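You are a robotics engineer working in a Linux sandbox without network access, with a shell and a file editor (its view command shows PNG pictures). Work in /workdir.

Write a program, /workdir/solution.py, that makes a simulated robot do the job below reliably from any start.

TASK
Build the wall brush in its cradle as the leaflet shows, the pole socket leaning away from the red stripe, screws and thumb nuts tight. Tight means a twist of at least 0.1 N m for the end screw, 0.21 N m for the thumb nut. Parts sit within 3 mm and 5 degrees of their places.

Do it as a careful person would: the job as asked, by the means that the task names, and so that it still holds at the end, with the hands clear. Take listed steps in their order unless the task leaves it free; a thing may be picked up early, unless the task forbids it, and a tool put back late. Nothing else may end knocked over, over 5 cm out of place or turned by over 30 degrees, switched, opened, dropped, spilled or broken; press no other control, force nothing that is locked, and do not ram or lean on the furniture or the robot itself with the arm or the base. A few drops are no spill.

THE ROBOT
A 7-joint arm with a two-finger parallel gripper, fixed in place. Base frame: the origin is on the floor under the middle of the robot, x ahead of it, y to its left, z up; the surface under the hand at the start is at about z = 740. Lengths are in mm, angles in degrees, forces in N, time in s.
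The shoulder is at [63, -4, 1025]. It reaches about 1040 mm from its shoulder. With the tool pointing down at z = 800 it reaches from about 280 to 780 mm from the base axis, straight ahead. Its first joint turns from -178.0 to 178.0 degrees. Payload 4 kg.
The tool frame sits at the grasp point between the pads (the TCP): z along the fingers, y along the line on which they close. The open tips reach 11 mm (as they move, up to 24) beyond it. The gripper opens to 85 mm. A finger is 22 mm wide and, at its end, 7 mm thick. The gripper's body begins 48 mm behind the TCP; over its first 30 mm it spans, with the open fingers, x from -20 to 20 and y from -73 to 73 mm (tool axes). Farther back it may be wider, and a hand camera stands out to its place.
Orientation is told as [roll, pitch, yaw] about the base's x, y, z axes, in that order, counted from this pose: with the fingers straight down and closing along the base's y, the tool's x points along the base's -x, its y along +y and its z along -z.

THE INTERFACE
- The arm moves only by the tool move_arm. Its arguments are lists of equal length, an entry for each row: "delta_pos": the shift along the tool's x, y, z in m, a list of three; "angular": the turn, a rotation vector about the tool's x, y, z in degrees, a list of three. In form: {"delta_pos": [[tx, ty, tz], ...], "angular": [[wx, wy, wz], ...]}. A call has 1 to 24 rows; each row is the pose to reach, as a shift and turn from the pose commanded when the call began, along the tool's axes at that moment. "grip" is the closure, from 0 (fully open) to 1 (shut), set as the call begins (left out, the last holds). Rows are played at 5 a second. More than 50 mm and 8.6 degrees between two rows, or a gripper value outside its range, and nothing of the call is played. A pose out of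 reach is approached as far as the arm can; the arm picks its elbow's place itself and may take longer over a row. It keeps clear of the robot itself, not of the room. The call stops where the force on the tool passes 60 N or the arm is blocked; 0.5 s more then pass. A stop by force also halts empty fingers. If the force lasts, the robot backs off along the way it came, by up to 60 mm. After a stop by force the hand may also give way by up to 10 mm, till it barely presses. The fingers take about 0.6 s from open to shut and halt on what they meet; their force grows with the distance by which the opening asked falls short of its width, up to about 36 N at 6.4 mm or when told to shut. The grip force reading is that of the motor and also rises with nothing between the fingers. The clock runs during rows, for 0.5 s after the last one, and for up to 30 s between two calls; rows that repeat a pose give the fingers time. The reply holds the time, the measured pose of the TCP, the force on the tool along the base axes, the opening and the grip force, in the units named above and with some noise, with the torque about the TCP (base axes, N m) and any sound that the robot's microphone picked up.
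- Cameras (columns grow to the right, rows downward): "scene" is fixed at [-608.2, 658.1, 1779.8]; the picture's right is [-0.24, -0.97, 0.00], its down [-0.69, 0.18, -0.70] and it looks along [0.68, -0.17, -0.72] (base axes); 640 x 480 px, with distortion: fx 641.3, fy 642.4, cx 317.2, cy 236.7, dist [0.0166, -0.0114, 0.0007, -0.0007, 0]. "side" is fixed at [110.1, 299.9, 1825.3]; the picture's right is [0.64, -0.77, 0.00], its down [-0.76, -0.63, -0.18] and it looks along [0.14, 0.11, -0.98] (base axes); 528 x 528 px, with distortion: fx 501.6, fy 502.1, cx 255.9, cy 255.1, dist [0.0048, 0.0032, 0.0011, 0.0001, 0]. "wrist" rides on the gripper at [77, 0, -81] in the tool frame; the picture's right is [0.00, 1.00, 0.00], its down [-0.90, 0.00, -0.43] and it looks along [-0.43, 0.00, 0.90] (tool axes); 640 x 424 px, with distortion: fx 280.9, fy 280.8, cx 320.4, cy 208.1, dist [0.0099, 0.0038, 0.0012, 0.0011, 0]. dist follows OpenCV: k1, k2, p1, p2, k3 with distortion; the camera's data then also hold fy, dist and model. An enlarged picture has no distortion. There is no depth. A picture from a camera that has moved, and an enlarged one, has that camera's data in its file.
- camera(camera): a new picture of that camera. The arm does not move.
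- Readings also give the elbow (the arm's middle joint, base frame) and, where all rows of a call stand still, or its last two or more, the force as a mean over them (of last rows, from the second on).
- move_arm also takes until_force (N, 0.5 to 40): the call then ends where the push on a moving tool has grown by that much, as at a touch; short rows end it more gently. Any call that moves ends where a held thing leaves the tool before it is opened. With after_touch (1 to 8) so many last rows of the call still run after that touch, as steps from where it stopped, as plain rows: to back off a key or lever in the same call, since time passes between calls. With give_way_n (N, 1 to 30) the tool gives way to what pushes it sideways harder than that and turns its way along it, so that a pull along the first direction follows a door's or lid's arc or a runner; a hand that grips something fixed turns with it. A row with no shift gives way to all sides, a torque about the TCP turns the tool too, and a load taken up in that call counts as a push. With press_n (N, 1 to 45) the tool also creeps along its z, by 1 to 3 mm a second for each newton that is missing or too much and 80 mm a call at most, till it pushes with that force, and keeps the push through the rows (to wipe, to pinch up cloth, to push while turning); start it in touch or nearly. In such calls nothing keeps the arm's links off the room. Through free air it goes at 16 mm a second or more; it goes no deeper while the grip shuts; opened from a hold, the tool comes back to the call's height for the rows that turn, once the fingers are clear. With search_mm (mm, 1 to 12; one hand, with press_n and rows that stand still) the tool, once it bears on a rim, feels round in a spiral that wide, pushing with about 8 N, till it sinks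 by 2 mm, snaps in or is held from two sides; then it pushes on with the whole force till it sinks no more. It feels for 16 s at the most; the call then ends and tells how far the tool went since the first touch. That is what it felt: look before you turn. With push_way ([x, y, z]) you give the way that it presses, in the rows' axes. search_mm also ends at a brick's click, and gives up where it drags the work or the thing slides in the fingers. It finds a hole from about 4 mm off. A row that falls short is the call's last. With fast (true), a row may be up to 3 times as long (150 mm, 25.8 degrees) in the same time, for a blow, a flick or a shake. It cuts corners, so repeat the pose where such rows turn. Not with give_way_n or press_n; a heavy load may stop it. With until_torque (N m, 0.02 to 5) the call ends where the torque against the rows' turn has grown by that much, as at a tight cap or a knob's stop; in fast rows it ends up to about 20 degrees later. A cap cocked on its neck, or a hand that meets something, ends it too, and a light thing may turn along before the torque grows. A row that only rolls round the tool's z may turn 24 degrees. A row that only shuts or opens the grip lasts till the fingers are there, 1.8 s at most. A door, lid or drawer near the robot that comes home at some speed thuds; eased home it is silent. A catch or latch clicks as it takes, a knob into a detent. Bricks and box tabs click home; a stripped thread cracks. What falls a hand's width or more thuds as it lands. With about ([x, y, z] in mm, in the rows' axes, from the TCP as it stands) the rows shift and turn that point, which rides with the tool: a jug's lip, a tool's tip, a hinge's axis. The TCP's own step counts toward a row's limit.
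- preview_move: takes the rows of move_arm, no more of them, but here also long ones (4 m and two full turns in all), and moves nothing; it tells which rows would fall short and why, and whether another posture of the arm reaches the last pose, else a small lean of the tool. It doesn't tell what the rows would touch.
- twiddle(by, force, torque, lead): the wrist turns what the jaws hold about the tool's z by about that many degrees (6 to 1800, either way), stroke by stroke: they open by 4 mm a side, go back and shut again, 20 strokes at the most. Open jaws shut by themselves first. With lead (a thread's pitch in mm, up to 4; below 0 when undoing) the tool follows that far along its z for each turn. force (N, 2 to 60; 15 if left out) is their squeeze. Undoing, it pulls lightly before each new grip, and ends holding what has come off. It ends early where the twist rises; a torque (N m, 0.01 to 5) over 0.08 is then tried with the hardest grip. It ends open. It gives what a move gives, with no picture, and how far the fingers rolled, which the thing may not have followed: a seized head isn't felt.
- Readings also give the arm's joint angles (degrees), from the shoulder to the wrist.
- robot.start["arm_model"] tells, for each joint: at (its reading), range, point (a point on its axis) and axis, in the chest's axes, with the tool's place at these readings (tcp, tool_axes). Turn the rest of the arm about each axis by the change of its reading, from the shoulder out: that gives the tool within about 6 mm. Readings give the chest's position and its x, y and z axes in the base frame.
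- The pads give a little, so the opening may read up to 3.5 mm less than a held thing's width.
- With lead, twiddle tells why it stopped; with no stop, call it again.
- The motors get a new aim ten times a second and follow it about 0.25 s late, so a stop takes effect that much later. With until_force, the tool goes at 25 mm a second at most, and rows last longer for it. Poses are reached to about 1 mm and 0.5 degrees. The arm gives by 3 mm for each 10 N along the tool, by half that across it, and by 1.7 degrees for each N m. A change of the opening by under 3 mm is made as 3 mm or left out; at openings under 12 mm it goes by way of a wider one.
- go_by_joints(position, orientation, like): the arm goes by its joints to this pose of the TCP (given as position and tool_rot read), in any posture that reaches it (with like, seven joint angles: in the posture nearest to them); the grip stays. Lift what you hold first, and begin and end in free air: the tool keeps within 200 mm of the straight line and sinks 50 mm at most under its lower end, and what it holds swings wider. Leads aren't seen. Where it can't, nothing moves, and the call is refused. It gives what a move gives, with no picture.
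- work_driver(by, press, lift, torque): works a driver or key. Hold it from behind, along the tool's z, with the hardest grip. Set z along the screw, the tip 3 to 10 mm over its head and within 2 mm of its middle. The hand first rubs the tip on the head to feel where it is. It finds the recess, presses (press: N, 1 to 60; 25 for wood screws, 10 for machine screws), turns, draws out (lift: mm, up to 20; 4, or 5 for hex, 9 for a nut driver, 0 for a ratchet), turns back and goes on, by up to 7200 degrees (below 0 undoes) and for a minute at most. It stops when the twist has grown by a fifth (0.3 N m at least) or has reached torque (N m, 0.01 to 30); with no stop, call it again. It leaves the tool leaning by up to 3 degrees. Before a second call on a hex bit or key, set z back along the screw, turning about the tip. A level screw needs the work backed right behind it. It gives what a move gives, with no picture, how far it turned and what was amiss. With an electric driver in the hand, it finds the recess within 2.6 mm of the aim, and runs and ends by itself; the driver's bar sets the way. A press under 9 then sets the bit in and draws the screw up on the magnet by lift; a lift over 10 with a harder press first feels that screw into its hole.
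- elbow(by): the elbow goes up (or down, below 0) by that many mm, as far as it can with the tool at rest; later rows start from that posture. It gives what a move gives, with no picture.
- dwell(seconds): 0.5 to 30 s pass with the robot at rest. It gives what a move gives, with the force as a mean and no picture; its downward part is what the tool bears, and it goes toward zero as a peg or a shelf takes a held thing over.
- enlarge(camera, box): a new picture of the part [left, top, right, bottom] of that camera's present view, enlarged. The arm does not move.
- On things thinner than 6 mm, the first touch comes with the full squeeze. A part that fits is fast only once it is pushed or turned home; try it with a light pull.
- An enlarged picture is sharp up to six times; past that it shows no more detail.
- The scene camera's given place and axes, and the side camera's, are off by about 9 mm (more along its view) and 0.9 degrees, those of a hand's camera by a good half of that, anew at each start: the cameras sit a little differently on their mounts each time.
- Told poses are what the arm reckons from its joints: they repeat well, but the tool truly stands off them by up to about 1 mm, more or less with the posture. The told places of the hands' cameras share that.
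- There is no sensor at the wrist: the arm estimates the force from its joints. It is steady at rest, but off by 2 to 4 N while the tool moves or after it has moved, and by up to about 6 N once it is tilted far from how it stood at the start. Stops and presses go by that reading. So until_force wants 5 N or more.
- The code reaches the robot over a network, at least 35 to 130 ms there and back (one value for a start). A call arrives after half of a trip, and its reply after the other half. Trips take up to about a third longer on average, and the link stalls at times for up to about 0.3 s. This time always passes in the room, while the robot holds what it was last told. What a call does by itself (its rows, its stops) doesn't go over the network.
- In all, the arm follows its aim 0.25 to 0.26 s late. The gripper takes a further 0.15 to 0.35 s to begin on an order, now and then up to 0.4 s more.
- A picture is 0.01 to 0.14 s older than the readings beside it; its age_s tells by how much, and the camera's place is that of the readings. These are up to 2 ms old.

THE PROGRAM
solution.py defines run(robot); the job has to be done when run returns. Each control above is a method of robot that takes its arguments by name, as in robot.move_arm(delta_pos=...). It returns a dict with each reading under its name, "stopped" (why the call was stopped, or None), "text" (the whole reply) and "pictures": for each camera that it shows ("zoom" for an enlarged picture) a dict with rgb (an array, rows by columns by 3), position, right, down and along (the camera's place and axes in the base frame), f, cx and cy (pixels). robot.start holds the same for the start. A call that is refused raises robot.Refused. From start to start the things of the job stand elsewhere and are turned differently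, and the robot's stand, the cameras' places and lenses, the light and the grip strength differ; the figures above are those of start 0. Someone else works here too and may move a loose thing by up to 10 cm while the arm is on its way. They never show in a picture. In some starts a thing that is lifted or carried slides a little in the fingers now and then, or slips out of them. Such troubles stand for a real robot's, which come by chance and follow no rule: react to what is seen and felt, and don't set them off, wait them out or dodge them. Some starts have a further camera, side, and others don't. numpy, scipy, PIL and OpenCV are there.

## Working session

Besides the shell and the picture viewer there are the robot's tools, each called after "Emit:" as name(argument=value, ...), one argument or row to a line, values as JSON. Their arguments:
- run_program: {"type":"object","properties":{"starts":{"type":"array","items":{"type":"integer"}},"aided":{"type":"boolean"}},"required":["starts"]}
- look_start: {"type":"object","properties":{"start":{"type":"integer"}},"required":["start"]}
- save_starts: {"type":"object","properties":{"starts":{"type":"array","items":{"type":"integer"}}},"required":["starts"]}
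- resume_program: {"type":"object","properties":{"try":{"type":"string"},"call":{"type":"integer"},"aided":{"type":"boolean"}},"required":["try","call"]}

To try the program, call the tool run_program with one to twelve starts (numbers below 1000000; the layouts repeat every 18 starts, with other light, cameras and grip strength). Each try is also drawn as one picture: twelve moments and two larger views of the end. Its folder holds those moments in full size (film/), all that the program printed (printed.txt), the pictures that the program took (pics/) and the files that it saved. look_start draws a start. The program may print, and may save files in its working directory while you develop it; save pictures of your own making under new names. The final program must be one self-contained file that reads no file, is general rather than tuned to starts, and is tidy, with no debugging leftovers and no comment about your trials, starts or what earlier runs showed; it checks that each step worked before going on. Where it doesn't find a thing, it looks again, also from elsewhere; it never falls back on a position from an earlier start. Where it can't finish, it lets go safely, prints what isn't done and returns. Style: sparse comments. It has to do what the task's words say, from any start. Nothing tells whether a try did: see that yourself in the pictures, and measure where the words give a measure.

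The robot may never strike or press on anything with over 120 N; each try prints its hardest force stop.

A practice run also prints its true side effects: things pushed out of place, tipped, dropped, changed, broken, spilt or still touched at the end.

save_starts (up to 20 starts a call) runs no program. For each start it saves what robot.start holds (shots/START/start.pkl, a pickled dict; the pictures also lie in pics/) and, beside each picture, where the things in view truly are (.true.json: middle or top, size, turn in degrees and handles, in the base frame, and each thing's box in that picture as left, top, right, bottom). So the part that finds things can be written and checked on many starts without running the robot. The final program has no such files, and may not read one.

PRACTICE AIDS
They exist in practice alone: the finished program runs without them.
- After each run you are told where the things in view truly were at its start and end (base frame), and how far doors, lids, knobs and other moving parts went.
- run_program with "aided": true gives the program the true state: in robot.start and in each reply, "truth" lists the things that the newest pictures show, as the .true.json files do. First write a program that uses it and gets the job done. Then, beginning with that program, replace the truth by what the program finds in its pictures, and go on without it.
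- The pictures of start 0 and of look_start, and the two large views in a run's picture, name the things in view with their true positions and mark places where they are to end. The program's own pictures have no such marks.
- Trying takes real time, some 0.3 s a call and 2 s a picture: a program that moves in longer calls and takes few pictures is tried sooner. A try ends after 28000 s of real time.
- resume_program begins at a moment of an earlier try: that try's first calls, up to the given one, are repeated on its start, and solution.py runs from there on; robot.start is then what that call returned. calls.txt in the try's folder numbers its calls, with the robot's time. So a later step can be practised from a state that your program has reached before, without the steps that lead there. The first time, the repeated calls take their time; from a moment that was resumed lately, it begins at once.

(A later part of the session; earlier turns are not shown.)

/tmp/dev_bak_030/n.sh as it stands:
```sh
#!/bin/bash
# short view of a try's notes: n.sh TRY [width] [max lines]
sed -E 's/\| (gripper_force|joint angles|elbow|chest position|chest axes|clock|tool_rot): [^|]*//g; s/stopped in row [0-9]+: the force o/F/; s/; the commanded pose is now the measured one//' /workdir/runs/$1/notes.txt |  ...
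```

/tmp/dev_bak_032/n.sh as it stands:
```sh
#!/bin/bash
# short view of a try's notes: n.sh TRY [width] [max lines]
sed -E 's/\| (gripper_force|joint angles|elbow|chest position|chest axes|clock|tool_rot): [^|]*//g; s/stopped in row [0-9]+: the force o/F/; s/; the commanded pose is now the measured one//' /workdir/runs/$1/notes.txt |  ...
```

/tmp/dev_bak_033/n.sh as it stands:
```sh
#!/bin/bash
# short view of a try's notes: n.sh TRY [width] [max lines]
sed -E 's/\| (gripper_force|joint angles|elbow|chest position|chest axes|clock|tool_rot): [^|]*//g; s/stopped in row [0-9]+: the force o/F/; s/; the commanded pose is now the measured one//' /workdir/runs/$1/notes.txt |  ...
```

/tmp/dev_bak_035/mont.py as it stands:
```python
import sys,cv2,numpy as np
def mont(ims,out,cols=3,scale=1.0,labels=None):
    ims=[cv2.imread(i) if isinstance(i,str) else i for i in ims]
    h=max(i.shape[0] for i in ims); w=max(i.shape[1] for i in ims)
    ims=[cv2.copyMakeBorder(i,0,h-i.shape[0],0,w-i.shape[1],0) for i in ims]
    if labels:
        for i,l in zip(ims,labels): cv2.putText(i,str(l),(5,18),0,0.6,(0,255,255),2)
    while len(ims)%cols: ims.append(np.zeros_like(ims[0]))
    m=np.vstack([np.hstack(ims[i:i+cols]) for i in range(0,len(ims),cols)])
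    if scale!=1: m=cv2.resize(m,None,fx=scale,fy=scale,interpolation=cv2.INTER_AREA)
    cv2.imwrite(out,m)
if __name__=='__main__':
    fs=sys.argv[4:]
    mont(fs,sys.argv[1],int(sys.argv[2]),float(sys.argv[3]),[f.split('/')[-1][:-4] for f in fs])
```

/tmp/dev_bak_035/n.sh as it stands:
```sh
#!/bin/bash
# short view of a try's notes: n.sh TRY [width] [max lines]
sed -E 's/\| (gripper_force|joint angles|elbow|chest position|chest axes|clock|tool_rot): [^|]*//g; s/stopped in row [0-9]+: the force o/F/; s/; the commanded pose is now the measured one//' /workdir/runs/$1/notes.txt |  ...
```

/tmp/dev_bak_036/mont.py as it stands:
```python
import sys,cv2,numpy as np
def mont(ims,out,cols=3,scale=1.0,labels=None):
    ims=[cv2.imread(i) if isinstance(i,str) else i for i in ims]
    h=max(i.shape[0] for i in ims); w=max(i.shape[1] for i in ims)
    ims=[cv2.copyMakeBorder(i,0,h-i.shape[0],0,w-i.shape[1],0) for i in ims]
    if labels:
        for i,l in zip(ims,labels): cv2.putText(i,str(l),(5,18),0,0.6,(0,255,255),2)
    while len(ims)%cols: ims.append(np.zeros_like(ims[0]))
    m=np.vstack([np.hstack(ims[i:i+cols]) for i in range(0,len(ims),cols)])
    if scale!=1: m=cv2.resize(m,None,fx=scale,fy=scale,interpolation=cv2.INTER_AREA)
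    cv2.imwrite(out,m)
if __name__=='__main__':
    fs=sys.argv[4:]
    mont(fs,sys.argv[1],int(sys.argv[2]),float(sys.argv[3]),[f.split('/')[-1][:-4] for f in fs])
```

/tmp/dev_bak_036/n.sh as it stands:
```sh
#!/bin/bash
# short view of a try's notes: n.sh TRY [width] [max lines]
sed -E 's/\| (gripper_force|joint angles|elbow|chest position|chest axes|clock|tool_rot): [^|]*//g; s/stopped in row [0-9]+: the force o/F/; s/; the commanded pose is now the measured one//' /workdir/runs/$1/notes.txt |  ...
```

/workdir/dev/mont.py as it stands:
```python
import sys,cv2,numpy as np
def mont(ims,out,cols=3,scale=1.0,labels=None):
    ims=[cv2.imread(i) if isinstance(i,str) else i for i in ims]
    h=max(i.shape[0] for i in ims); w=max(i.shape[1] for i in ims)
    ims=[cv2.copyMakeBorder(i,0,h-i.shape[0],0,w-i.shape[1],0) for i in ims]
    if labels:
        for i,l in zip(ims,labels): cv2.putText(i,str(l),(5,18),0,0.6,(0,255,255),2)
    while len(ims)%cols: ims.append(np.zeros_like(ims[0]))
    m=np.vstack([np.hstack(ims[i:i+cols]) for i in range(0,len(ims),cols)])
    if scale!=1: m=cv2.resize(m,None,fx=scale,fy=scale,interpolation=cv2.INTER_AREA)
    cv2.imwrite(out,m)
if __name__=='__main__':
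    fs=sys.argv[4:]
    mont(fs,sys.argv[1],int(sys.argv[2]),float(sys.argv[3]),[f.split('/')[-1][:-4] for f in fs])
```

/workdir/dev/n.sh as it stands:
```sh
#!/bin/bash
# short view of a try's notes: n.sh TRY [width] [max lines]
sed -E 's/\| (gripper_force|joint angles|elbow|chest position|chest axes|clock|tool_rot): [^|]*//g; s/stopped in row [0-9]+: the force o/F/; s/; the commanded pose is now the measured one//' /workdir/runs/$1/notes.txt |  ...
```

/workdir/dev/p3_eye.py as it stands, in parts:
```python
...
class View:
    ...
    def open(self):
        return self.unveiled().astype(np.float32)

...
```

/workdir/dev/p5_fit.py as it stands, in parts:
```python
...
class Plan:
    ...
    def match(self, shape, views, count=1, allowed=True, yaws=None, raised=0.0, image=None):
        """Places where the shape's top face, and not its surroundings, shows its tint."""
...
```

```bash
cd /workdir; dev/n.sh 037_start114 170 1000 | awk '$1>=540 && $1<=565' | grep -E "step|done"; cat > /tmp/c2.py <<'EOF'
import glob,re,numpy as np
for f in sorted(glob.glob('runs/03[267]_*/notes.txt')):
    rows=[];out=[]
    for l in open(f):
        m=re.match(r'(\d+) step ([\d.]+) \[(.*?)\] ([-\d.]+) \[(.*?)\] ([-\d.]+)',l)
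        if m: rows.append((float(m[2]),float(m[4]),float(m[6]),float(m[3].split()[2])))
        if 'done tightening the screw' in l and rows:
            r=np.array(rows); fr=r[:-4,2]
            out.append(f"free {fr.mean():.2f}+-{fr.std():.2f} end h{r[-1,1]:.2f} dz{r[0,3]:.1f}/{r[-1,3]:.1f} {r[-4:,2].tolist()}"); rows=[]
    if out: print(f[5:17],' | '.join(out))
EOF
python3 /tmp/c2.py; grep -E "^(3[89][0-9]|40[0-3]) " runs/037_start114/moves.txt | cut -c1-190
```

```text
544 step 90.00 [-0.6 -0.2 -2.9] 2.82 [-2.3  0.   4.8] 0.28
545 step 12.00 [-0.6 -0.5 -2.7] 2.57 [-2.9 -1.6  7.3] 0.20
546 step 90.00 [-0.7  0.1 -2.8] 2.54 [-2.8 -0.5  4.8] 0.15
547 step 90.00 [-0.3  0.2 -2.9] 2.29 [-3.5 -0.3  6.8] 0.27
548 step 12.00 [-0.3  0.3 -2.6] 2.04 [-1.8 -1.   6. ] 0.31
551 == done tightening the screw at 136 mm 948.30 91
032_start58/ free -0.04+-0.10 end h0.00 dz-3.4/-2.9 [-0.05, 0.04, 0.43, 0.31] | free -0.05+-0.10 end h0.00 dz-3.8/-3.4 [-0.16, 0.22, 0.45, 0.39]
032_start59/ free -0.06+-0.06 end h0.00 dz-3.2/-2.7 [-0.08, 0.14, 0.34, 0.45] | free -0.05+-0.03 end h0.00 dz-4.0/-3.7 [-0.11, 0.04, 0.3, 0.51]
032_start63/ free 0.01+-0.06 end h0.00 dz-3.5/-3.3 [0.09, 0.09, 0.38, 0.37] | free 0.02+-0.07 end h0.00 dz-3.8/-3.5 [0.07, 0.21, 0.45, 0.46]
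032_start64/ free -0.03+-0.05 end h0.00 dz-3.2/-2.5 [0.07, 0.23, 0.4, 0.43] | free -0.02+-0.05 end h0.00 dz-4.0/-3.5 [0.1, 0.07, 0.37, 0.48]
032_start65/ free 0.00+-0.06 end h0.00 dz-3.3/-2.8 [-0.08, 0.0, 0.28, 0.28] | free 0.07+-0.06 end h0.00 dz-3.8/-3.5 [0.07, 0.05, 0.39, 0.62]
032_start67/ free -0.00+-0.05 end h0.00 dz-2.9/-2.7 [0.02, 0.03, 0.31, 0.37] | free 0.02+-0.07 end h0.00 dz-3.8/-4.1 [-0.06, 0.06, 0.37, 0.52]
032_start70/ free 0.03+-0.05 end h0.00 dz-3.1/-2.7 [-0.09, 0.03, 0.29, 0.34] | free 0.07+-0.06 end h0.00 dz-4.1/-3.5 [0.06, 0.07, 0.25, 0.35]
032_start71/ free 0.02+-0.06 end h0.00 dz-3.1/-2.6 [0.09, 0.18, 0.36, 0.59] | free 0.02+-0.08 end h0.00 dz-3.9/-3.4 [0.21, 0.24, 0.47, 0.73]
032_start72/ free -0.20+-0.09 end h0.00 dz-3.1/-4.1 [-0.14, 0.01, 0.49, 0.43] | free -0.16+-0.08 end h0.00 dz-3.7/-3.5 [0.13, 0.2, 0.4, 0.44]
036_start110 free 0.06+-0.05 end h0.00 dz-3.5/-4.4 [0.26, 0.15, 0.35, 0.45] | free 0.08+-0.05 end h0.00 dz-4.0/-3.7 [0.07, 0.1, 0.26, 0.47]
036_start113 free 0.14+-0.04 end h0.00 dz-3.4/-3.1 [0.1, 0.21, 0.36, 0.54] | free 0.12+-0.05 end h0.00 dz-4.0/-3.8 [0.09, 0.2, 0.37, 0.51]
036_start116 free 0.12+-0.07 end h0.00 dz-3.1/-3.3 [0.15, 0.11, 0.29, 0.45] | free 0.11+-0.07 end h0.00 dz-3.8/-3.7 [0.1, 0.09, 0.27, 0.51]
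036_start118 free 0.02+-0.06 end h0.00 dz-3.0/-2.5 [0.03, 0.11, 0.25, 0.44] | free 0.02+-0.06 end h0.05 dz-4.0/-3.3 [0.14, 0.19, 0.3, 0.4]
036_start121 free 0.03+-0.05 end h0.00 dz-3.3/-3.1 [0.01, 0.05, 0.26, 0.4] | free 0.06+-0.05 end h0.00 dz-4.0/-2.8 [0.08, 0.23, 0.4, 0.63]
036_start123 free 0.07+-0.07 end h0.00 dz-3.6/-3.4 [0.06, 0.09, 0.33, 0.35] | free 0.09+-0.06 end h0.00 dz-4.2/-4.0 [0.08, 0.18, 0.37, 0.5]
036_start124 free -0.14+-0.08 end h0.00 dz-3.1/-2.5 [-0.14, 0.22, 0.48, 0.56] | free -0.14+-0.07 end h0.00 dz-4.2/-5.0 [0.1, -0.09, 0.64, 0.53]
036_start97/ free -0.03+-0.06 end h0.00 dz-2.9/-2.8 [0.07, 0.17, 0.32, 0.45]
037_start108 free -0.01+-0.10 end h0.00 dz-3.4/-3.6 [0.13, 0.18, 0.54, 0.59] | free 0.06+-0.09 end h0.06 dz-3.9/-2.7 [0.04, 0.24, 0.63, 0.6]
037_start109 free 0.03+-0.06 end h0.00 dz-3.2/-3.1 [-0.01, 0.1, 0.25, 0.43] | free 0.00+-0.06 end h0.00 dz-3.8/-3.8 [0.12, 0.18, 0.49, 0.52]
037_start111 free 0.01+-0.07 end h0.00 dz-3.4/-3.0 [0.05, 0.12, 0.54, 0.58] | free 0.03+-0.07 end h0.00 dz-3.8/-3.5 [-0.05, 0.12, 0.27, 0.38]
037_start112 free -0.01+-0.06 end h0.00 dz-2.9/-2.7 [-0.01, 0.15, 0.41, 0.59] | free 0.03+-0.06 end h0.00 dz-3.9/-3.4 [0.02, 0.06, 0.36, 0.41]
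037_start114 free 0.19+-0.07 end h0.62 dz-3.6/-3.2 [0.22, 0.19, 0.33, 0.37] | free 0.18+-0.07 end h2.04 dz-3.1/-2.6 [0.2, 0.15, 0.27, 0.31]
037_start115 free -0.07+-0.09 end h0.00 dz-3.2/-2.8 [-0.02, -0.04, 0.31, 0.31] | free -0.09+-0.09 end h0.00 dz-3.9/-3.0 [-0.09, 0.06, 0.26, 0.33]
037_start117 free -0.07+-0.05 end h0.00 dz-3.5/-2.6 [0.02, 0.16, 0.32, 0.47] | free -0.07+-0.07 end h0.00 dz-3.9/-3.6 [0.08, 0.2, 0.35, 0.64]
037_start119 free -0.03+-0.08 end h0.00 dz-3.3/-3.5 [0.11, 0.23, 0.38, 0.55] | free 0.01+-0.07 end h0.00 dz-3.7/-3.6 [0.15, 0.16, 0.38, 0.49]
037_start120 free -0.06+-0.08 end h0.00 dz-3.3/-4.2 [-0.03, -0.14, 0.43, 0.48] | free -0.02+-0.08 end h0.00 dz-4.0/-3.8 [0.26, 0.21, 0.67, 0.76]
037_start122 free 0.05+-0.09 end h0.00 dz-3.4/-3.1 [0.08, 0.13, 0.27, 0.32] | free 0.07+-0.09 end h0.00 dz-4.0/-3.3 [0.06, 0.24, 0.34, 0.39]
037_start125 free 0.09+-0.10 end h0.00 dz-3.6/-2.9 [-0.02, 0.04, 0.28, 0.61] | free 0.11+-0.08 end h0.00 dz-4.1/-3.3 [0.01, 0.09, 0.47, 0.44]
382 move_arm 2 [ 1.3 -1.1 11. ] [0.  0.  0.1] -> [268.7, 530.9, 978.5] [0.0, 0.0, 20.0] F[-0.5, -0.2, -1.0] M[0.02, -0.14, 0.1] w26.8 q[58.3, 40.5, -21.3, 62.8, 13.9, 79.0, 122.6] 
383 move_arm 3 [-0.   0.6  4.6] [ 0.  0. -0.] -> [268.4, 531.0, 973.8] [0.0, 0.0, 20.0] F[-1.2, 0.0, -0.6] M[0.06, -0.24, 0.18] w26.8 q[58.3, 40.7, -21.3, 63.3, 14.0, 78.3, 122.5] 
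384 move_arm 9 [-0.3  0.4  7.9] [0. 0. 0.] -> [268.6, 531.4, 967.6] [-0.1, -0.1, 20.1] F[-1.2, -0.9, 1.2] M[0.07, -0.33, 0.13] w26.8 q[58.3, 41.0, -21.2, 63.9, 14.2, 77.5, 122.3] stopped in 
385 move_arm 12 [0 0 0] [ 0.  0. 90.] -> [268.7, 531.3, 967.3] [-0.1, -0.2, -70.1] F[-1.1, -1.5, 8.0] M[-0.18, 0.01, 0.15] w26.8 q[67.5, 39.3, -1.9, 64.2, 1.4, 76.7, 40.5] 
386 move_arm 12 [0 0 0] [ 0.  0. 90.] -> [268.1, 530.7, 967.2] [0.0, 0.0, -160.0] F[-0.2, -1.7, 5.8] M[-0.14, -0.05, 0.15] w26.8 q[77.1, 39.3, 17.3, 65.3, -11.1, 76.9, -40.9] 
387 move_arm 12 [0 0 0] [ 0.  0. 90.] -> [268.4, 531.7, 966.7] [0.2, 0.1, 110.0] F[-1.6, -2.1, 5.6] M[0.04, -0.26, 0.15] w26.8 q[85.9, 42.0, 36.4, 65.2, -23.8, 79.9, -122.7] 
388 move_arm 4 [  0.    0.1 -24. ] [0. 0. 0.] -> [269.1, 531.5, 986.9] [0.2, 0.1, 110.1] F[-0.9, -0.2, -1.9] M[0.07, -0.19, 0.11] w26.8 q[85.5, 41.2, 36.5, 62.8, -23.3, 82.8, -123.1] 
389 move_arm 12 [0 0 0] [   0.    0. -270.] -> [267.9, 531.3, 986.6] [-0.3, 0.0, 19.8] F[-0.8, -0.2, -1.1] M[0.11, -0.05, 0.18] w26.8 q[43.1, 53.6, -68.6, 60.4, 48.7, 92.5, 102.7] 
390 elbow 0 [0] [0] -> [267.8, 531.5, 986.5] [-0.2, -0.1, 19.9] F[-0.5, 0.4, 0.1] M[0.11, -0.02, 0.21] w26.8 q[56.9, 41.0, -25.0, 61.3, 16.5, 81.0, 120.9] 
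391 move_arm 2 [-0.7 -0.3 -1.6] [-0.2  0.1 -0.1] -> [268.3, 531.9, 987.6] [-0.3, 0.0, 19.9] F[0.0, 0.1, -0.3] M[0.12, 0.07, 0.15] w26.8 q[57.0, 41.1, -25.1, 60.9, 16.5, 81.4, 120.9] 
394 move_arm 2 [ 0.7 -1.  10.5] [-0.3 -0.  -0.1] -> [268.6, 530.0, 977.5] [0.4, 0.2, 20.4] F[-0.2, 0.2, -1.3] M[0.15, 0.01, 0.15] w26.8 q[56.0, 40.9, -25.5, 63.3, 16.3, 78.8, 121.4] 
395 move_arm 3 [0.3 0.8 4.4] [ 0.4 -0.2  0.4] -> [268.5, 529.9, 973.0] [0.2, -0.2, 19.9] F[-2.1, -0.8, 0.5] M[0.3, -0.26, 0.18] w26.8 q[56.3, 40.9, -25.2, 64.1, 16.7, 78.0, 120.5] 
396 move_arm 3 [ 0.2  0.6 -0.1] [ 0.1  0.1 -0.1] -> [267.4, 531.9, 973.3] [-0.2, -0.1, 19.9] F[-1.7, -0.1, -0.1] M[0.21, -0.3, 0.2] w26.8 q[56.8, 41.5, -25.1, 62.9, 16.8, 79.1, 120.4] 
397 move_arm 3 [-0.1 -0.9  0.1] [-0.1  0.1 -0.1] -> [267.3, 530.8, 973.0] [-0.3, 0.0, 19.9] F[-0.7, 1.2, -0.5] M[-0.06, -0.11, 0.16] w26.8 q[56.7, 41.4, -25.2, 63.2, 16.8, 79.0, 120.4] 
398 move_arm 3 [-0.4 -0.2 -0.1] [-0.2 -0.  -0.1] -> [267.7, 531.5, 973.5] [-0.3, 0.0, 19.9] F[-0.9, -0.3, -0.7] M[0.14, -0.23, 0.24] w26.8 q[56.7, 41.5, -25.2, 62.9, 16.9, 79.1, 120.5] 
399 move_arm 10 [-0.  -0.8  8.4] [-0.3 -0.  -0.1] -> [269.3, 530.1, 967.0] [0.4, 0.2, 19.9] F[-1.2, -0.6, 2.6] M[0.29, -0.32, 0.28] w26.8 q[55.8, 41.4, -25.5, 64.5, 16.6, 77.3, 120.7] stoppe
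400 move_arm 12 [0 0 0] [ 0.  0. 90.] -> [269.0, 530.1, 966.7] [-0.2, 0.2, -70.3] F[-1.0, -1.2, 6.8] M[-0.25, -0.12, 0.31] w26.8 q[65.3, 39.3, -5.8, 64.8, 3.5, 76.1, 39.1] 
401 move_arm 2 [0 0 0] [ 0.  0. 12.] -> [269.0, 530.0, 966.7] [-0.3, 0.2, -82.2] F[-1.5, -2.6, 5.4] M[-0.07, -0.31, 0.16] w26.8 q[66.5, 39.1, -3.2, 64.9, 1.7, 76.0, 28.4] 
402 move_arm 12 [0 0 0] [ 0.  0. 90.] -> [269.3, 530.4, 966.6] [-0.1, -0.5, -172.0] F[-2.8, -1.9, 7.7] M[-0.07, -0.11, 0.18] w26.8 q[76.1, 39.5, 16.3, 65.0, -11.1, 77.1, -52.9] 
403 move_arm 12 [0 0 0] [ 0.  0. 90.] -> [269.2, 529.9, 966.4] [0.3, -0.5, 97.9] F[-1.7, 0.7, 5.9] M[-0.1, 0.04, 0.16] w26.8 q[85.5, 41.4, 35.8, 66.3, -23.8, 79.0, -134.4] 
```

```bash
cd /workdir; cat > /tmp/c3.py <<'EOF'
import glob,re,numpy as np
for f in sorted(glob.glob('runs/03[67]_*/moves.txt')):
    R=[]
    for l in open(f):
        m=re.match(r'(\d+) (\w+) \d+ \[(.*?)\] \[(.*?)\] -> (\[.*?\]) (\[.*?\]) F(\[.*?\]) M(\[.*?\]) w([\d.]+) q(\[.*?\])(.*)',l)
        if m: R.append((int(m[1]),m[2],eval(m[6]),eval(m[8]),float(m[9]),eval(m[10]),m[11],eval(m[7])))
    tw=[(r[0],r[3][2],'S' if 'twist' in r[6] else '') for r in R if r[1]=='twiddle']
    if len(tw)<40: continue
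    free=[r for r in R if r[1]=='move_arm' and r[0]>tw[0][0] and abs(r[2][0])<1 and abs(r[2][1])<1]
    drv=[r for r in R if 26<r[4]<27.6 and abs(r[2][0])<1 and abs(r[2][1])<1 and r[0]<tw[0][0]-40 and abs(r[3][2])<.3]
    q=np.array([r[5][6] for r in drv]); mz=np.array([r[3][2] for r in drv]); p=np.polyfit(q,mz,1)
    print(f[5:17],f'drv bias {mz.mean():.2f} slope/100deg {100*p[0]:.3f} res {np.std(mz-np.polyval(p,q)):.3f} | nut free {np.mean([r[3][2] for r in free]):.2f} n{len(tw)} stops',[i for i,t in enumerate(tw) if t[2]])
EOF
python3 /tmp/c3.py
```

```text
036_start110 drv bias 0.09 slope/100deg 0.022 res 0.079 | nut free 0.04 n64 stops [29, 30, 61, 62]
036_start113 drv bias 0.13 slope/100deg 0.002 res 0.051 | nut free 0.15 n64 stops [29, 30, 61, 62]
036_start116 drv bias 0.12 slope/100deg 0.016 res 0.079 | nut free 0.14 n64 stops [29, 30, 61, 62]
036_start118 drv bias 0.01 slope/100deg 0.016 res 0.075 | nut free -0.03 n64 stops [29, 30, 31, 61, 62, 63]
036_start121 drv bias 0.06 slope/100deg 0.026 res 0.075 | nut free 0.07 n66 stops [29, 31, 32, 63, 64]
036_start123 drv bias 0.08 slope/100deg 0.022 res 0.070 | nut free 0.06 n64 stops [29, 30, 61, 62]
036_start124 drv bias -0.13 slope/100deg 0.015 res 0.088 | nut free -0.14 n64 stops [29, 30, 61, 62]
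037_start109 drv bias 0.02 slope/100deg 0.005 res 0.069 | nut free 0.07 n73 stops [38, 39, 70, 71]
037_start111 drv bias 0.04 slope/100deg 0.015 res 0.100 | nut free 0.03 n64 stops [29, 30, 61, 62]
037_start112 drv bias 0.03 slope/100deg 0.020 res 0.091 | nut free 0.05 n64 stops [29, 30, 61, 62]
037_start114 drv bias 0.18 slope/100deg 0.011 res 0.063 | nut free 0.18 n64 stops [29, 30, 31, 61, 62, 63]
037_start115 drv bias -0.06 slope/100deg -0.001 res 0.098 | nut free -0.08 n64 stops [29, 30, 31, 61, 62, 63]
037_start117 drv bias -0.07 slope/100deg 0.001 res 0.063 | nut free -0.05 n64 stops [29, 30, 31, 61, 62, 63]
037_start119 drv bias 0.01 slope/100deg 0.021 res 0.098 | nut free 0.00 n64 stops [29, 30, 31, 61, 62, 63]
037_start120 drv bias -0.03 slope/100deg 0.004 res 0.084 | nut free -0.04 n64 stops [29, 30, 61, 62]
037_start122 drv bias 0.07 slope/100deg 0.011 res 0.087 | nut free 0.06 n64 stops [29, 30, 61, 62, 63]
037_start125 drv bias 0.10 slope/100deg 0.012 res 0.093 | nut free 0.10 n64 stops [29, 30, 31, 61, 62, 63]
```

```bash
cd /workdir; dev/n.sh 037_start108 190 1000 | awk '$1>=535' | head -50; python3 dev/mont.py /tmp/m.png 3 0.7 $(ls runs/037_start108/fit_05[4-9]*_{hold,remeasure}.jpg runs/037_start108/fit_06[0-1]*_{hold,remeasure}.jpg 2>/dev/null | sort | head -6)
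```

```text
537 step 22.50 [ 1.  -2.1 -1.6] 0.56 [-0.5 -1.2  5.7] -0.09
538 step 22.50 [ 0.3 -2.8 -1.7] 0.56 [-2.2 -0.4  5.3] 0.00
539 step 22.50 [-0.6 -2.8 -1.6] 0.56 [-2.4 -0.1  5.9] 0.06
540 step 22.50 [-1.4 -2.6 -2.6] 0.56 [-1.8 -1.3  6.3] 0.23
541 step 22.50 [-2.1 -1.9 -2.7] 0.50 [-3.2 -0.5  6.9] 0.13
542 step 22.50 [-1.6 -0.6 -2.7] 0.44 [-3.1  0.4  6.3] 0.19
543 step 22.50 [-1.3  0.1 -2.7] 0.37 [-2.5  0.6  5.5] 0.07
544 step 22.50 [-1.   0.5 -2.7] 0.31 [-2.1  0.4  5.6] 0.03
545 step 22.50 [-0.5  0.3 -2.8] 0.25 [-3.   1.6  4.8] 0.04
546 step 22.50 [ 0.1  0.2 -2.7] 0.19 [-1.7 -0.1  5.4] 0.24
547 step 22.50 [ 0.3 -0.9 -2.6] 0.12 [-1.3 -0.7  7.3] 0.63
548 step 12.00 [-0.1 -1.1 -2.7] 0.06 [-1.  -0.4  4.7] 0.60
551 == done tightening the screw at 136 mm 916.80 71
557 sight tool block 0.97 [-0.2  0.2 -0.  -0.   0.  -0. ] 
562 bit 0.53 [ 0.4  0.4  0.  -0.   0.  -0.4] tip [  0.1   0.2 153.9] 
567 lower screwdriver None [0.4 2.7 4.7] [ 0.3  0.6 -0.3  0.1 -0.2 -0.2]
570 sight tool block 0.92 [-0.5 -0.  -0.   0.   0.   0. ] 
571 standing 0.54 [-2.7  0.7  3.6  0.2  0.1 -0. ] 
571 == done putting the screwdriver back 956.70 72
571 plan socket (8, 16, array([  0. ,  27.9,  65.8,   0. ,  -0. , -90. ]))
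578 sight socket 0.99 [-0.  -0.8  0.  -0.  -0.   0. ] 
581 pick socket 28.80 20.70 [-2.5  0.4 -1.4] [ 0.  -0.1  0.  -0.1  0.5  0.2]
583 hold socket 1.00 [-0.2  0.4  0.6 -0.   0.   0.2] 1.00 [-0.3  0.5  0.7 -0.1 -0.1  0.2] 
586 hold socket 1.00 [ 0.  -0.   0.1  0.1 -0.   0. ] 1.00 [ 0.   0.   0.1  0.3 -0.   0. ] 
587 remeasure back 0.31 [-1.9 -1.  -0.   0.  -0.  -0.5] 
590 lower socket Fn [-0.5  0.3 -0.7] [-0.5  0.9 24.5  0.2 -0.2 -0.1]
591 feel clock: 1010.4 | position: [348.5, 489.6, 895.4] | joints allow a turn about the tool's z of: [190.0, -220.0] | the tool went since the first touch: [1.2, -2.7, -0.6] 
593 hold socket 0.30 [ 0.3  0.2  5.2 -0.3 -0.7 -1.8] 1.00 [ 1.1 -4.   2.5 -3.  -2.3 -3.1] 
596 lower socket Fn [-0.4  1.  -1.6] [-0.3  3.2 23.2  0.1  0.   0.5]
597 feel clock: 1032.5 | position: [355.2, 493.8, 892.3] | joints allow a turn about the tool's z of: [200.0, -220.0] | the tool went since the first touch: [5.6, -0.8, -2.0] 
599 hold socket 0.10 [ 0.1 -0.1  3.2  0.   0.   2.7] 1.00 [ 0.9 -7.7  4.5 -7.  -2.5 -3.1] 
599 TROUBLE the socket the socket did not go home 
603 hold socket 1.00 [ 0.   0.   0.  -0.1 -0.  -0. ] 1.00 [-0.  -0.   0.1 -0.5 -0.3  0.1] 
605 lower socket F [-1.   2.   1.4] [ 0.2  0.8  1.  -0.1 -0.1 -0.1]
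607 == done recovery 1048.80 74
607 plan socket (8, 16, array([  0. ,  27.9,  65.8,   0. ,  -0. , -90. ]))
610 sight socket 0.99 [ 0.4  0.6  0.  -0.  -0.  -0.2] 
613 pick socket 28.80 20.90 [-0.5  0.9  1.1] [-0.   0.2 -0.1  0.   0.   0.2]
615 hold socket 1.00 [-0.1  0.5  0.7 -0.  -0.   0.2] 1.00 [-0.1  0.6  0.8  0.  -0.1  0.2] 
618 hold socket 0.51 [ 0.1  0.1 -3.1 -0.   0.   1.3] 1.00 [-0.4  2.5 -0.8  2.9  0.6  1. ] 
619 remeasure back 0.14 [-1.  -2.1 -0.   0.  -0.   0.1] 
623 lower socket Fn [-1.1  1.8 -2. ] [-0.5  1.2 23.9  0.3  0.2  0.4]
624 feel clock: 1088.4 | position: [348.5, 490.2, 894.1] | joints allow a turn about the tool's z of: [190.0, -220.0] | the tool went since the first touch: [0.7, -2.1, -1.4] 
626 hold socket 0.26 [ 0.2  0.1  6.8 -0.2 -0.6 -2.1] 1.00 [ 0.8 -6.2  3.8 -5.5 -2.6 -3.9] 
630 lower socket Fn [-1.3  0.8 -1.3] [ 0.1  1.1 23.6  0.4 -0.   0. ]
631 feel clock: 1111.9 | position: [350.2, 497.5, 891.8] | joints allow a turn about the tool's z of: [200.0, -220.0] | the tool went since the first touch: [1.8, 4.8, -2.5] 
633 hold socket 0.09 [ 0.1 -0.1  1.2  0.1  0.1  2.9] 1.00 [ 1.3 -7.5  4.3 -6.7 -2.8 -3.6] 
633 TROUBLE the socket the socket did not go home 
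637 hold socket 1.00 [ 0.   0.  -0.  -0.  -0.1 -0. ] 1.00 [-0.  -0.1  0.1 -0.6 -0.4  0.1] 
639 lower socket F [ 0.2  0.1 -0.1] [-0.4 -0.8  1.   0.   0.  -0.2]
```

View /tmp/m.png

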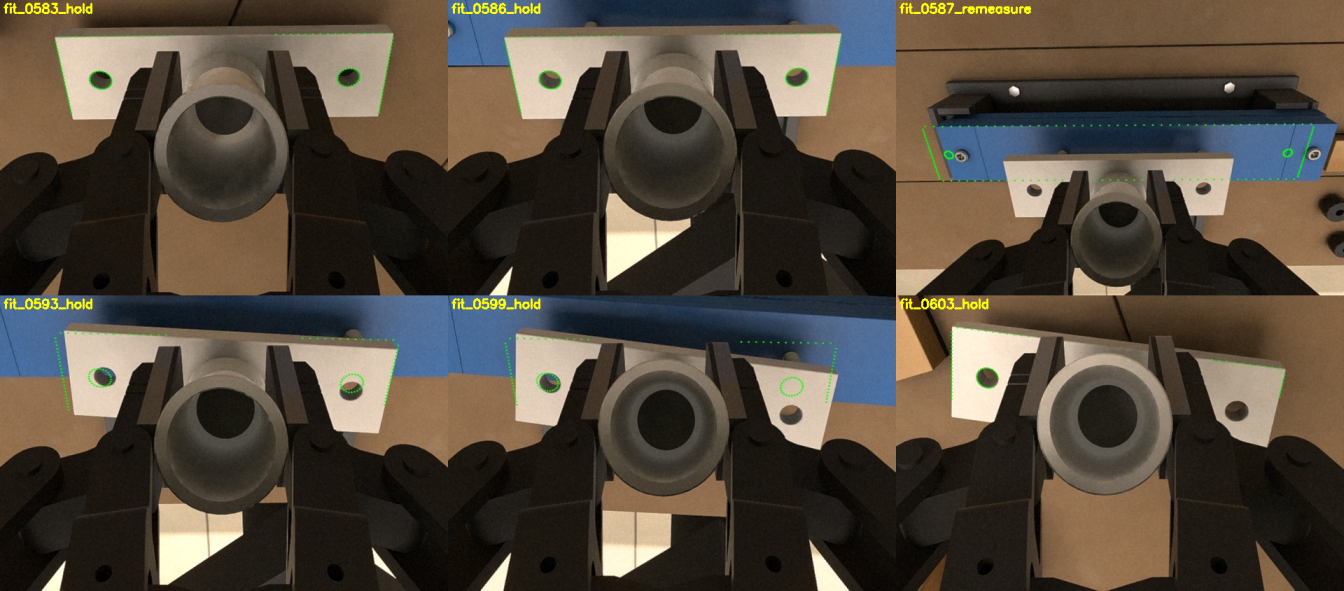

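```bash
cd /workdir; ls; ls dev; wc -l dev/p*.py; ls runs | tail -15
```

```text
dev
pics
runs
shots
solution.py
start0
base0.py
build.py
cal0.py
cal1.npy
devrun.py
e1.py
e2.py
e3.py
e4.py
e5.py
e6.py
e7.py
e8.py
ev.sh
ev1.py
ev2.py
ex1.py
ex2.py
ex3.py
ex4.py
lay.py
lim.py
load.py
mock.py
mont.py
n.sh
off.py
p1_geo.py
p2_arm.py
p3_eye.py
p4_parts.py
p5_fit.py
p6_chart.py
p7_bench.py
p8_hand.py
p9_job.py
sab.py
tr.py
tri.py
   199 dev/p1_geo.py
   227 dev/p2_arm.py
   102 dev/p3_eye.py
   159 dev/p4_parts.py
   241 dev/p5_fit.py
   188 dev/p6_chart.py
   284 dev/p7_bench.py
   384 dev/p8_hand.py
   318 dev/p9_job.py
  2102 total
036_start94
036_start96
036_start97
037_start108
037_start109
037_start111
037_start112
037_start114
037_start115
037_start117
037_start119
037_start120
037_start122
037_start125
037_start134
```

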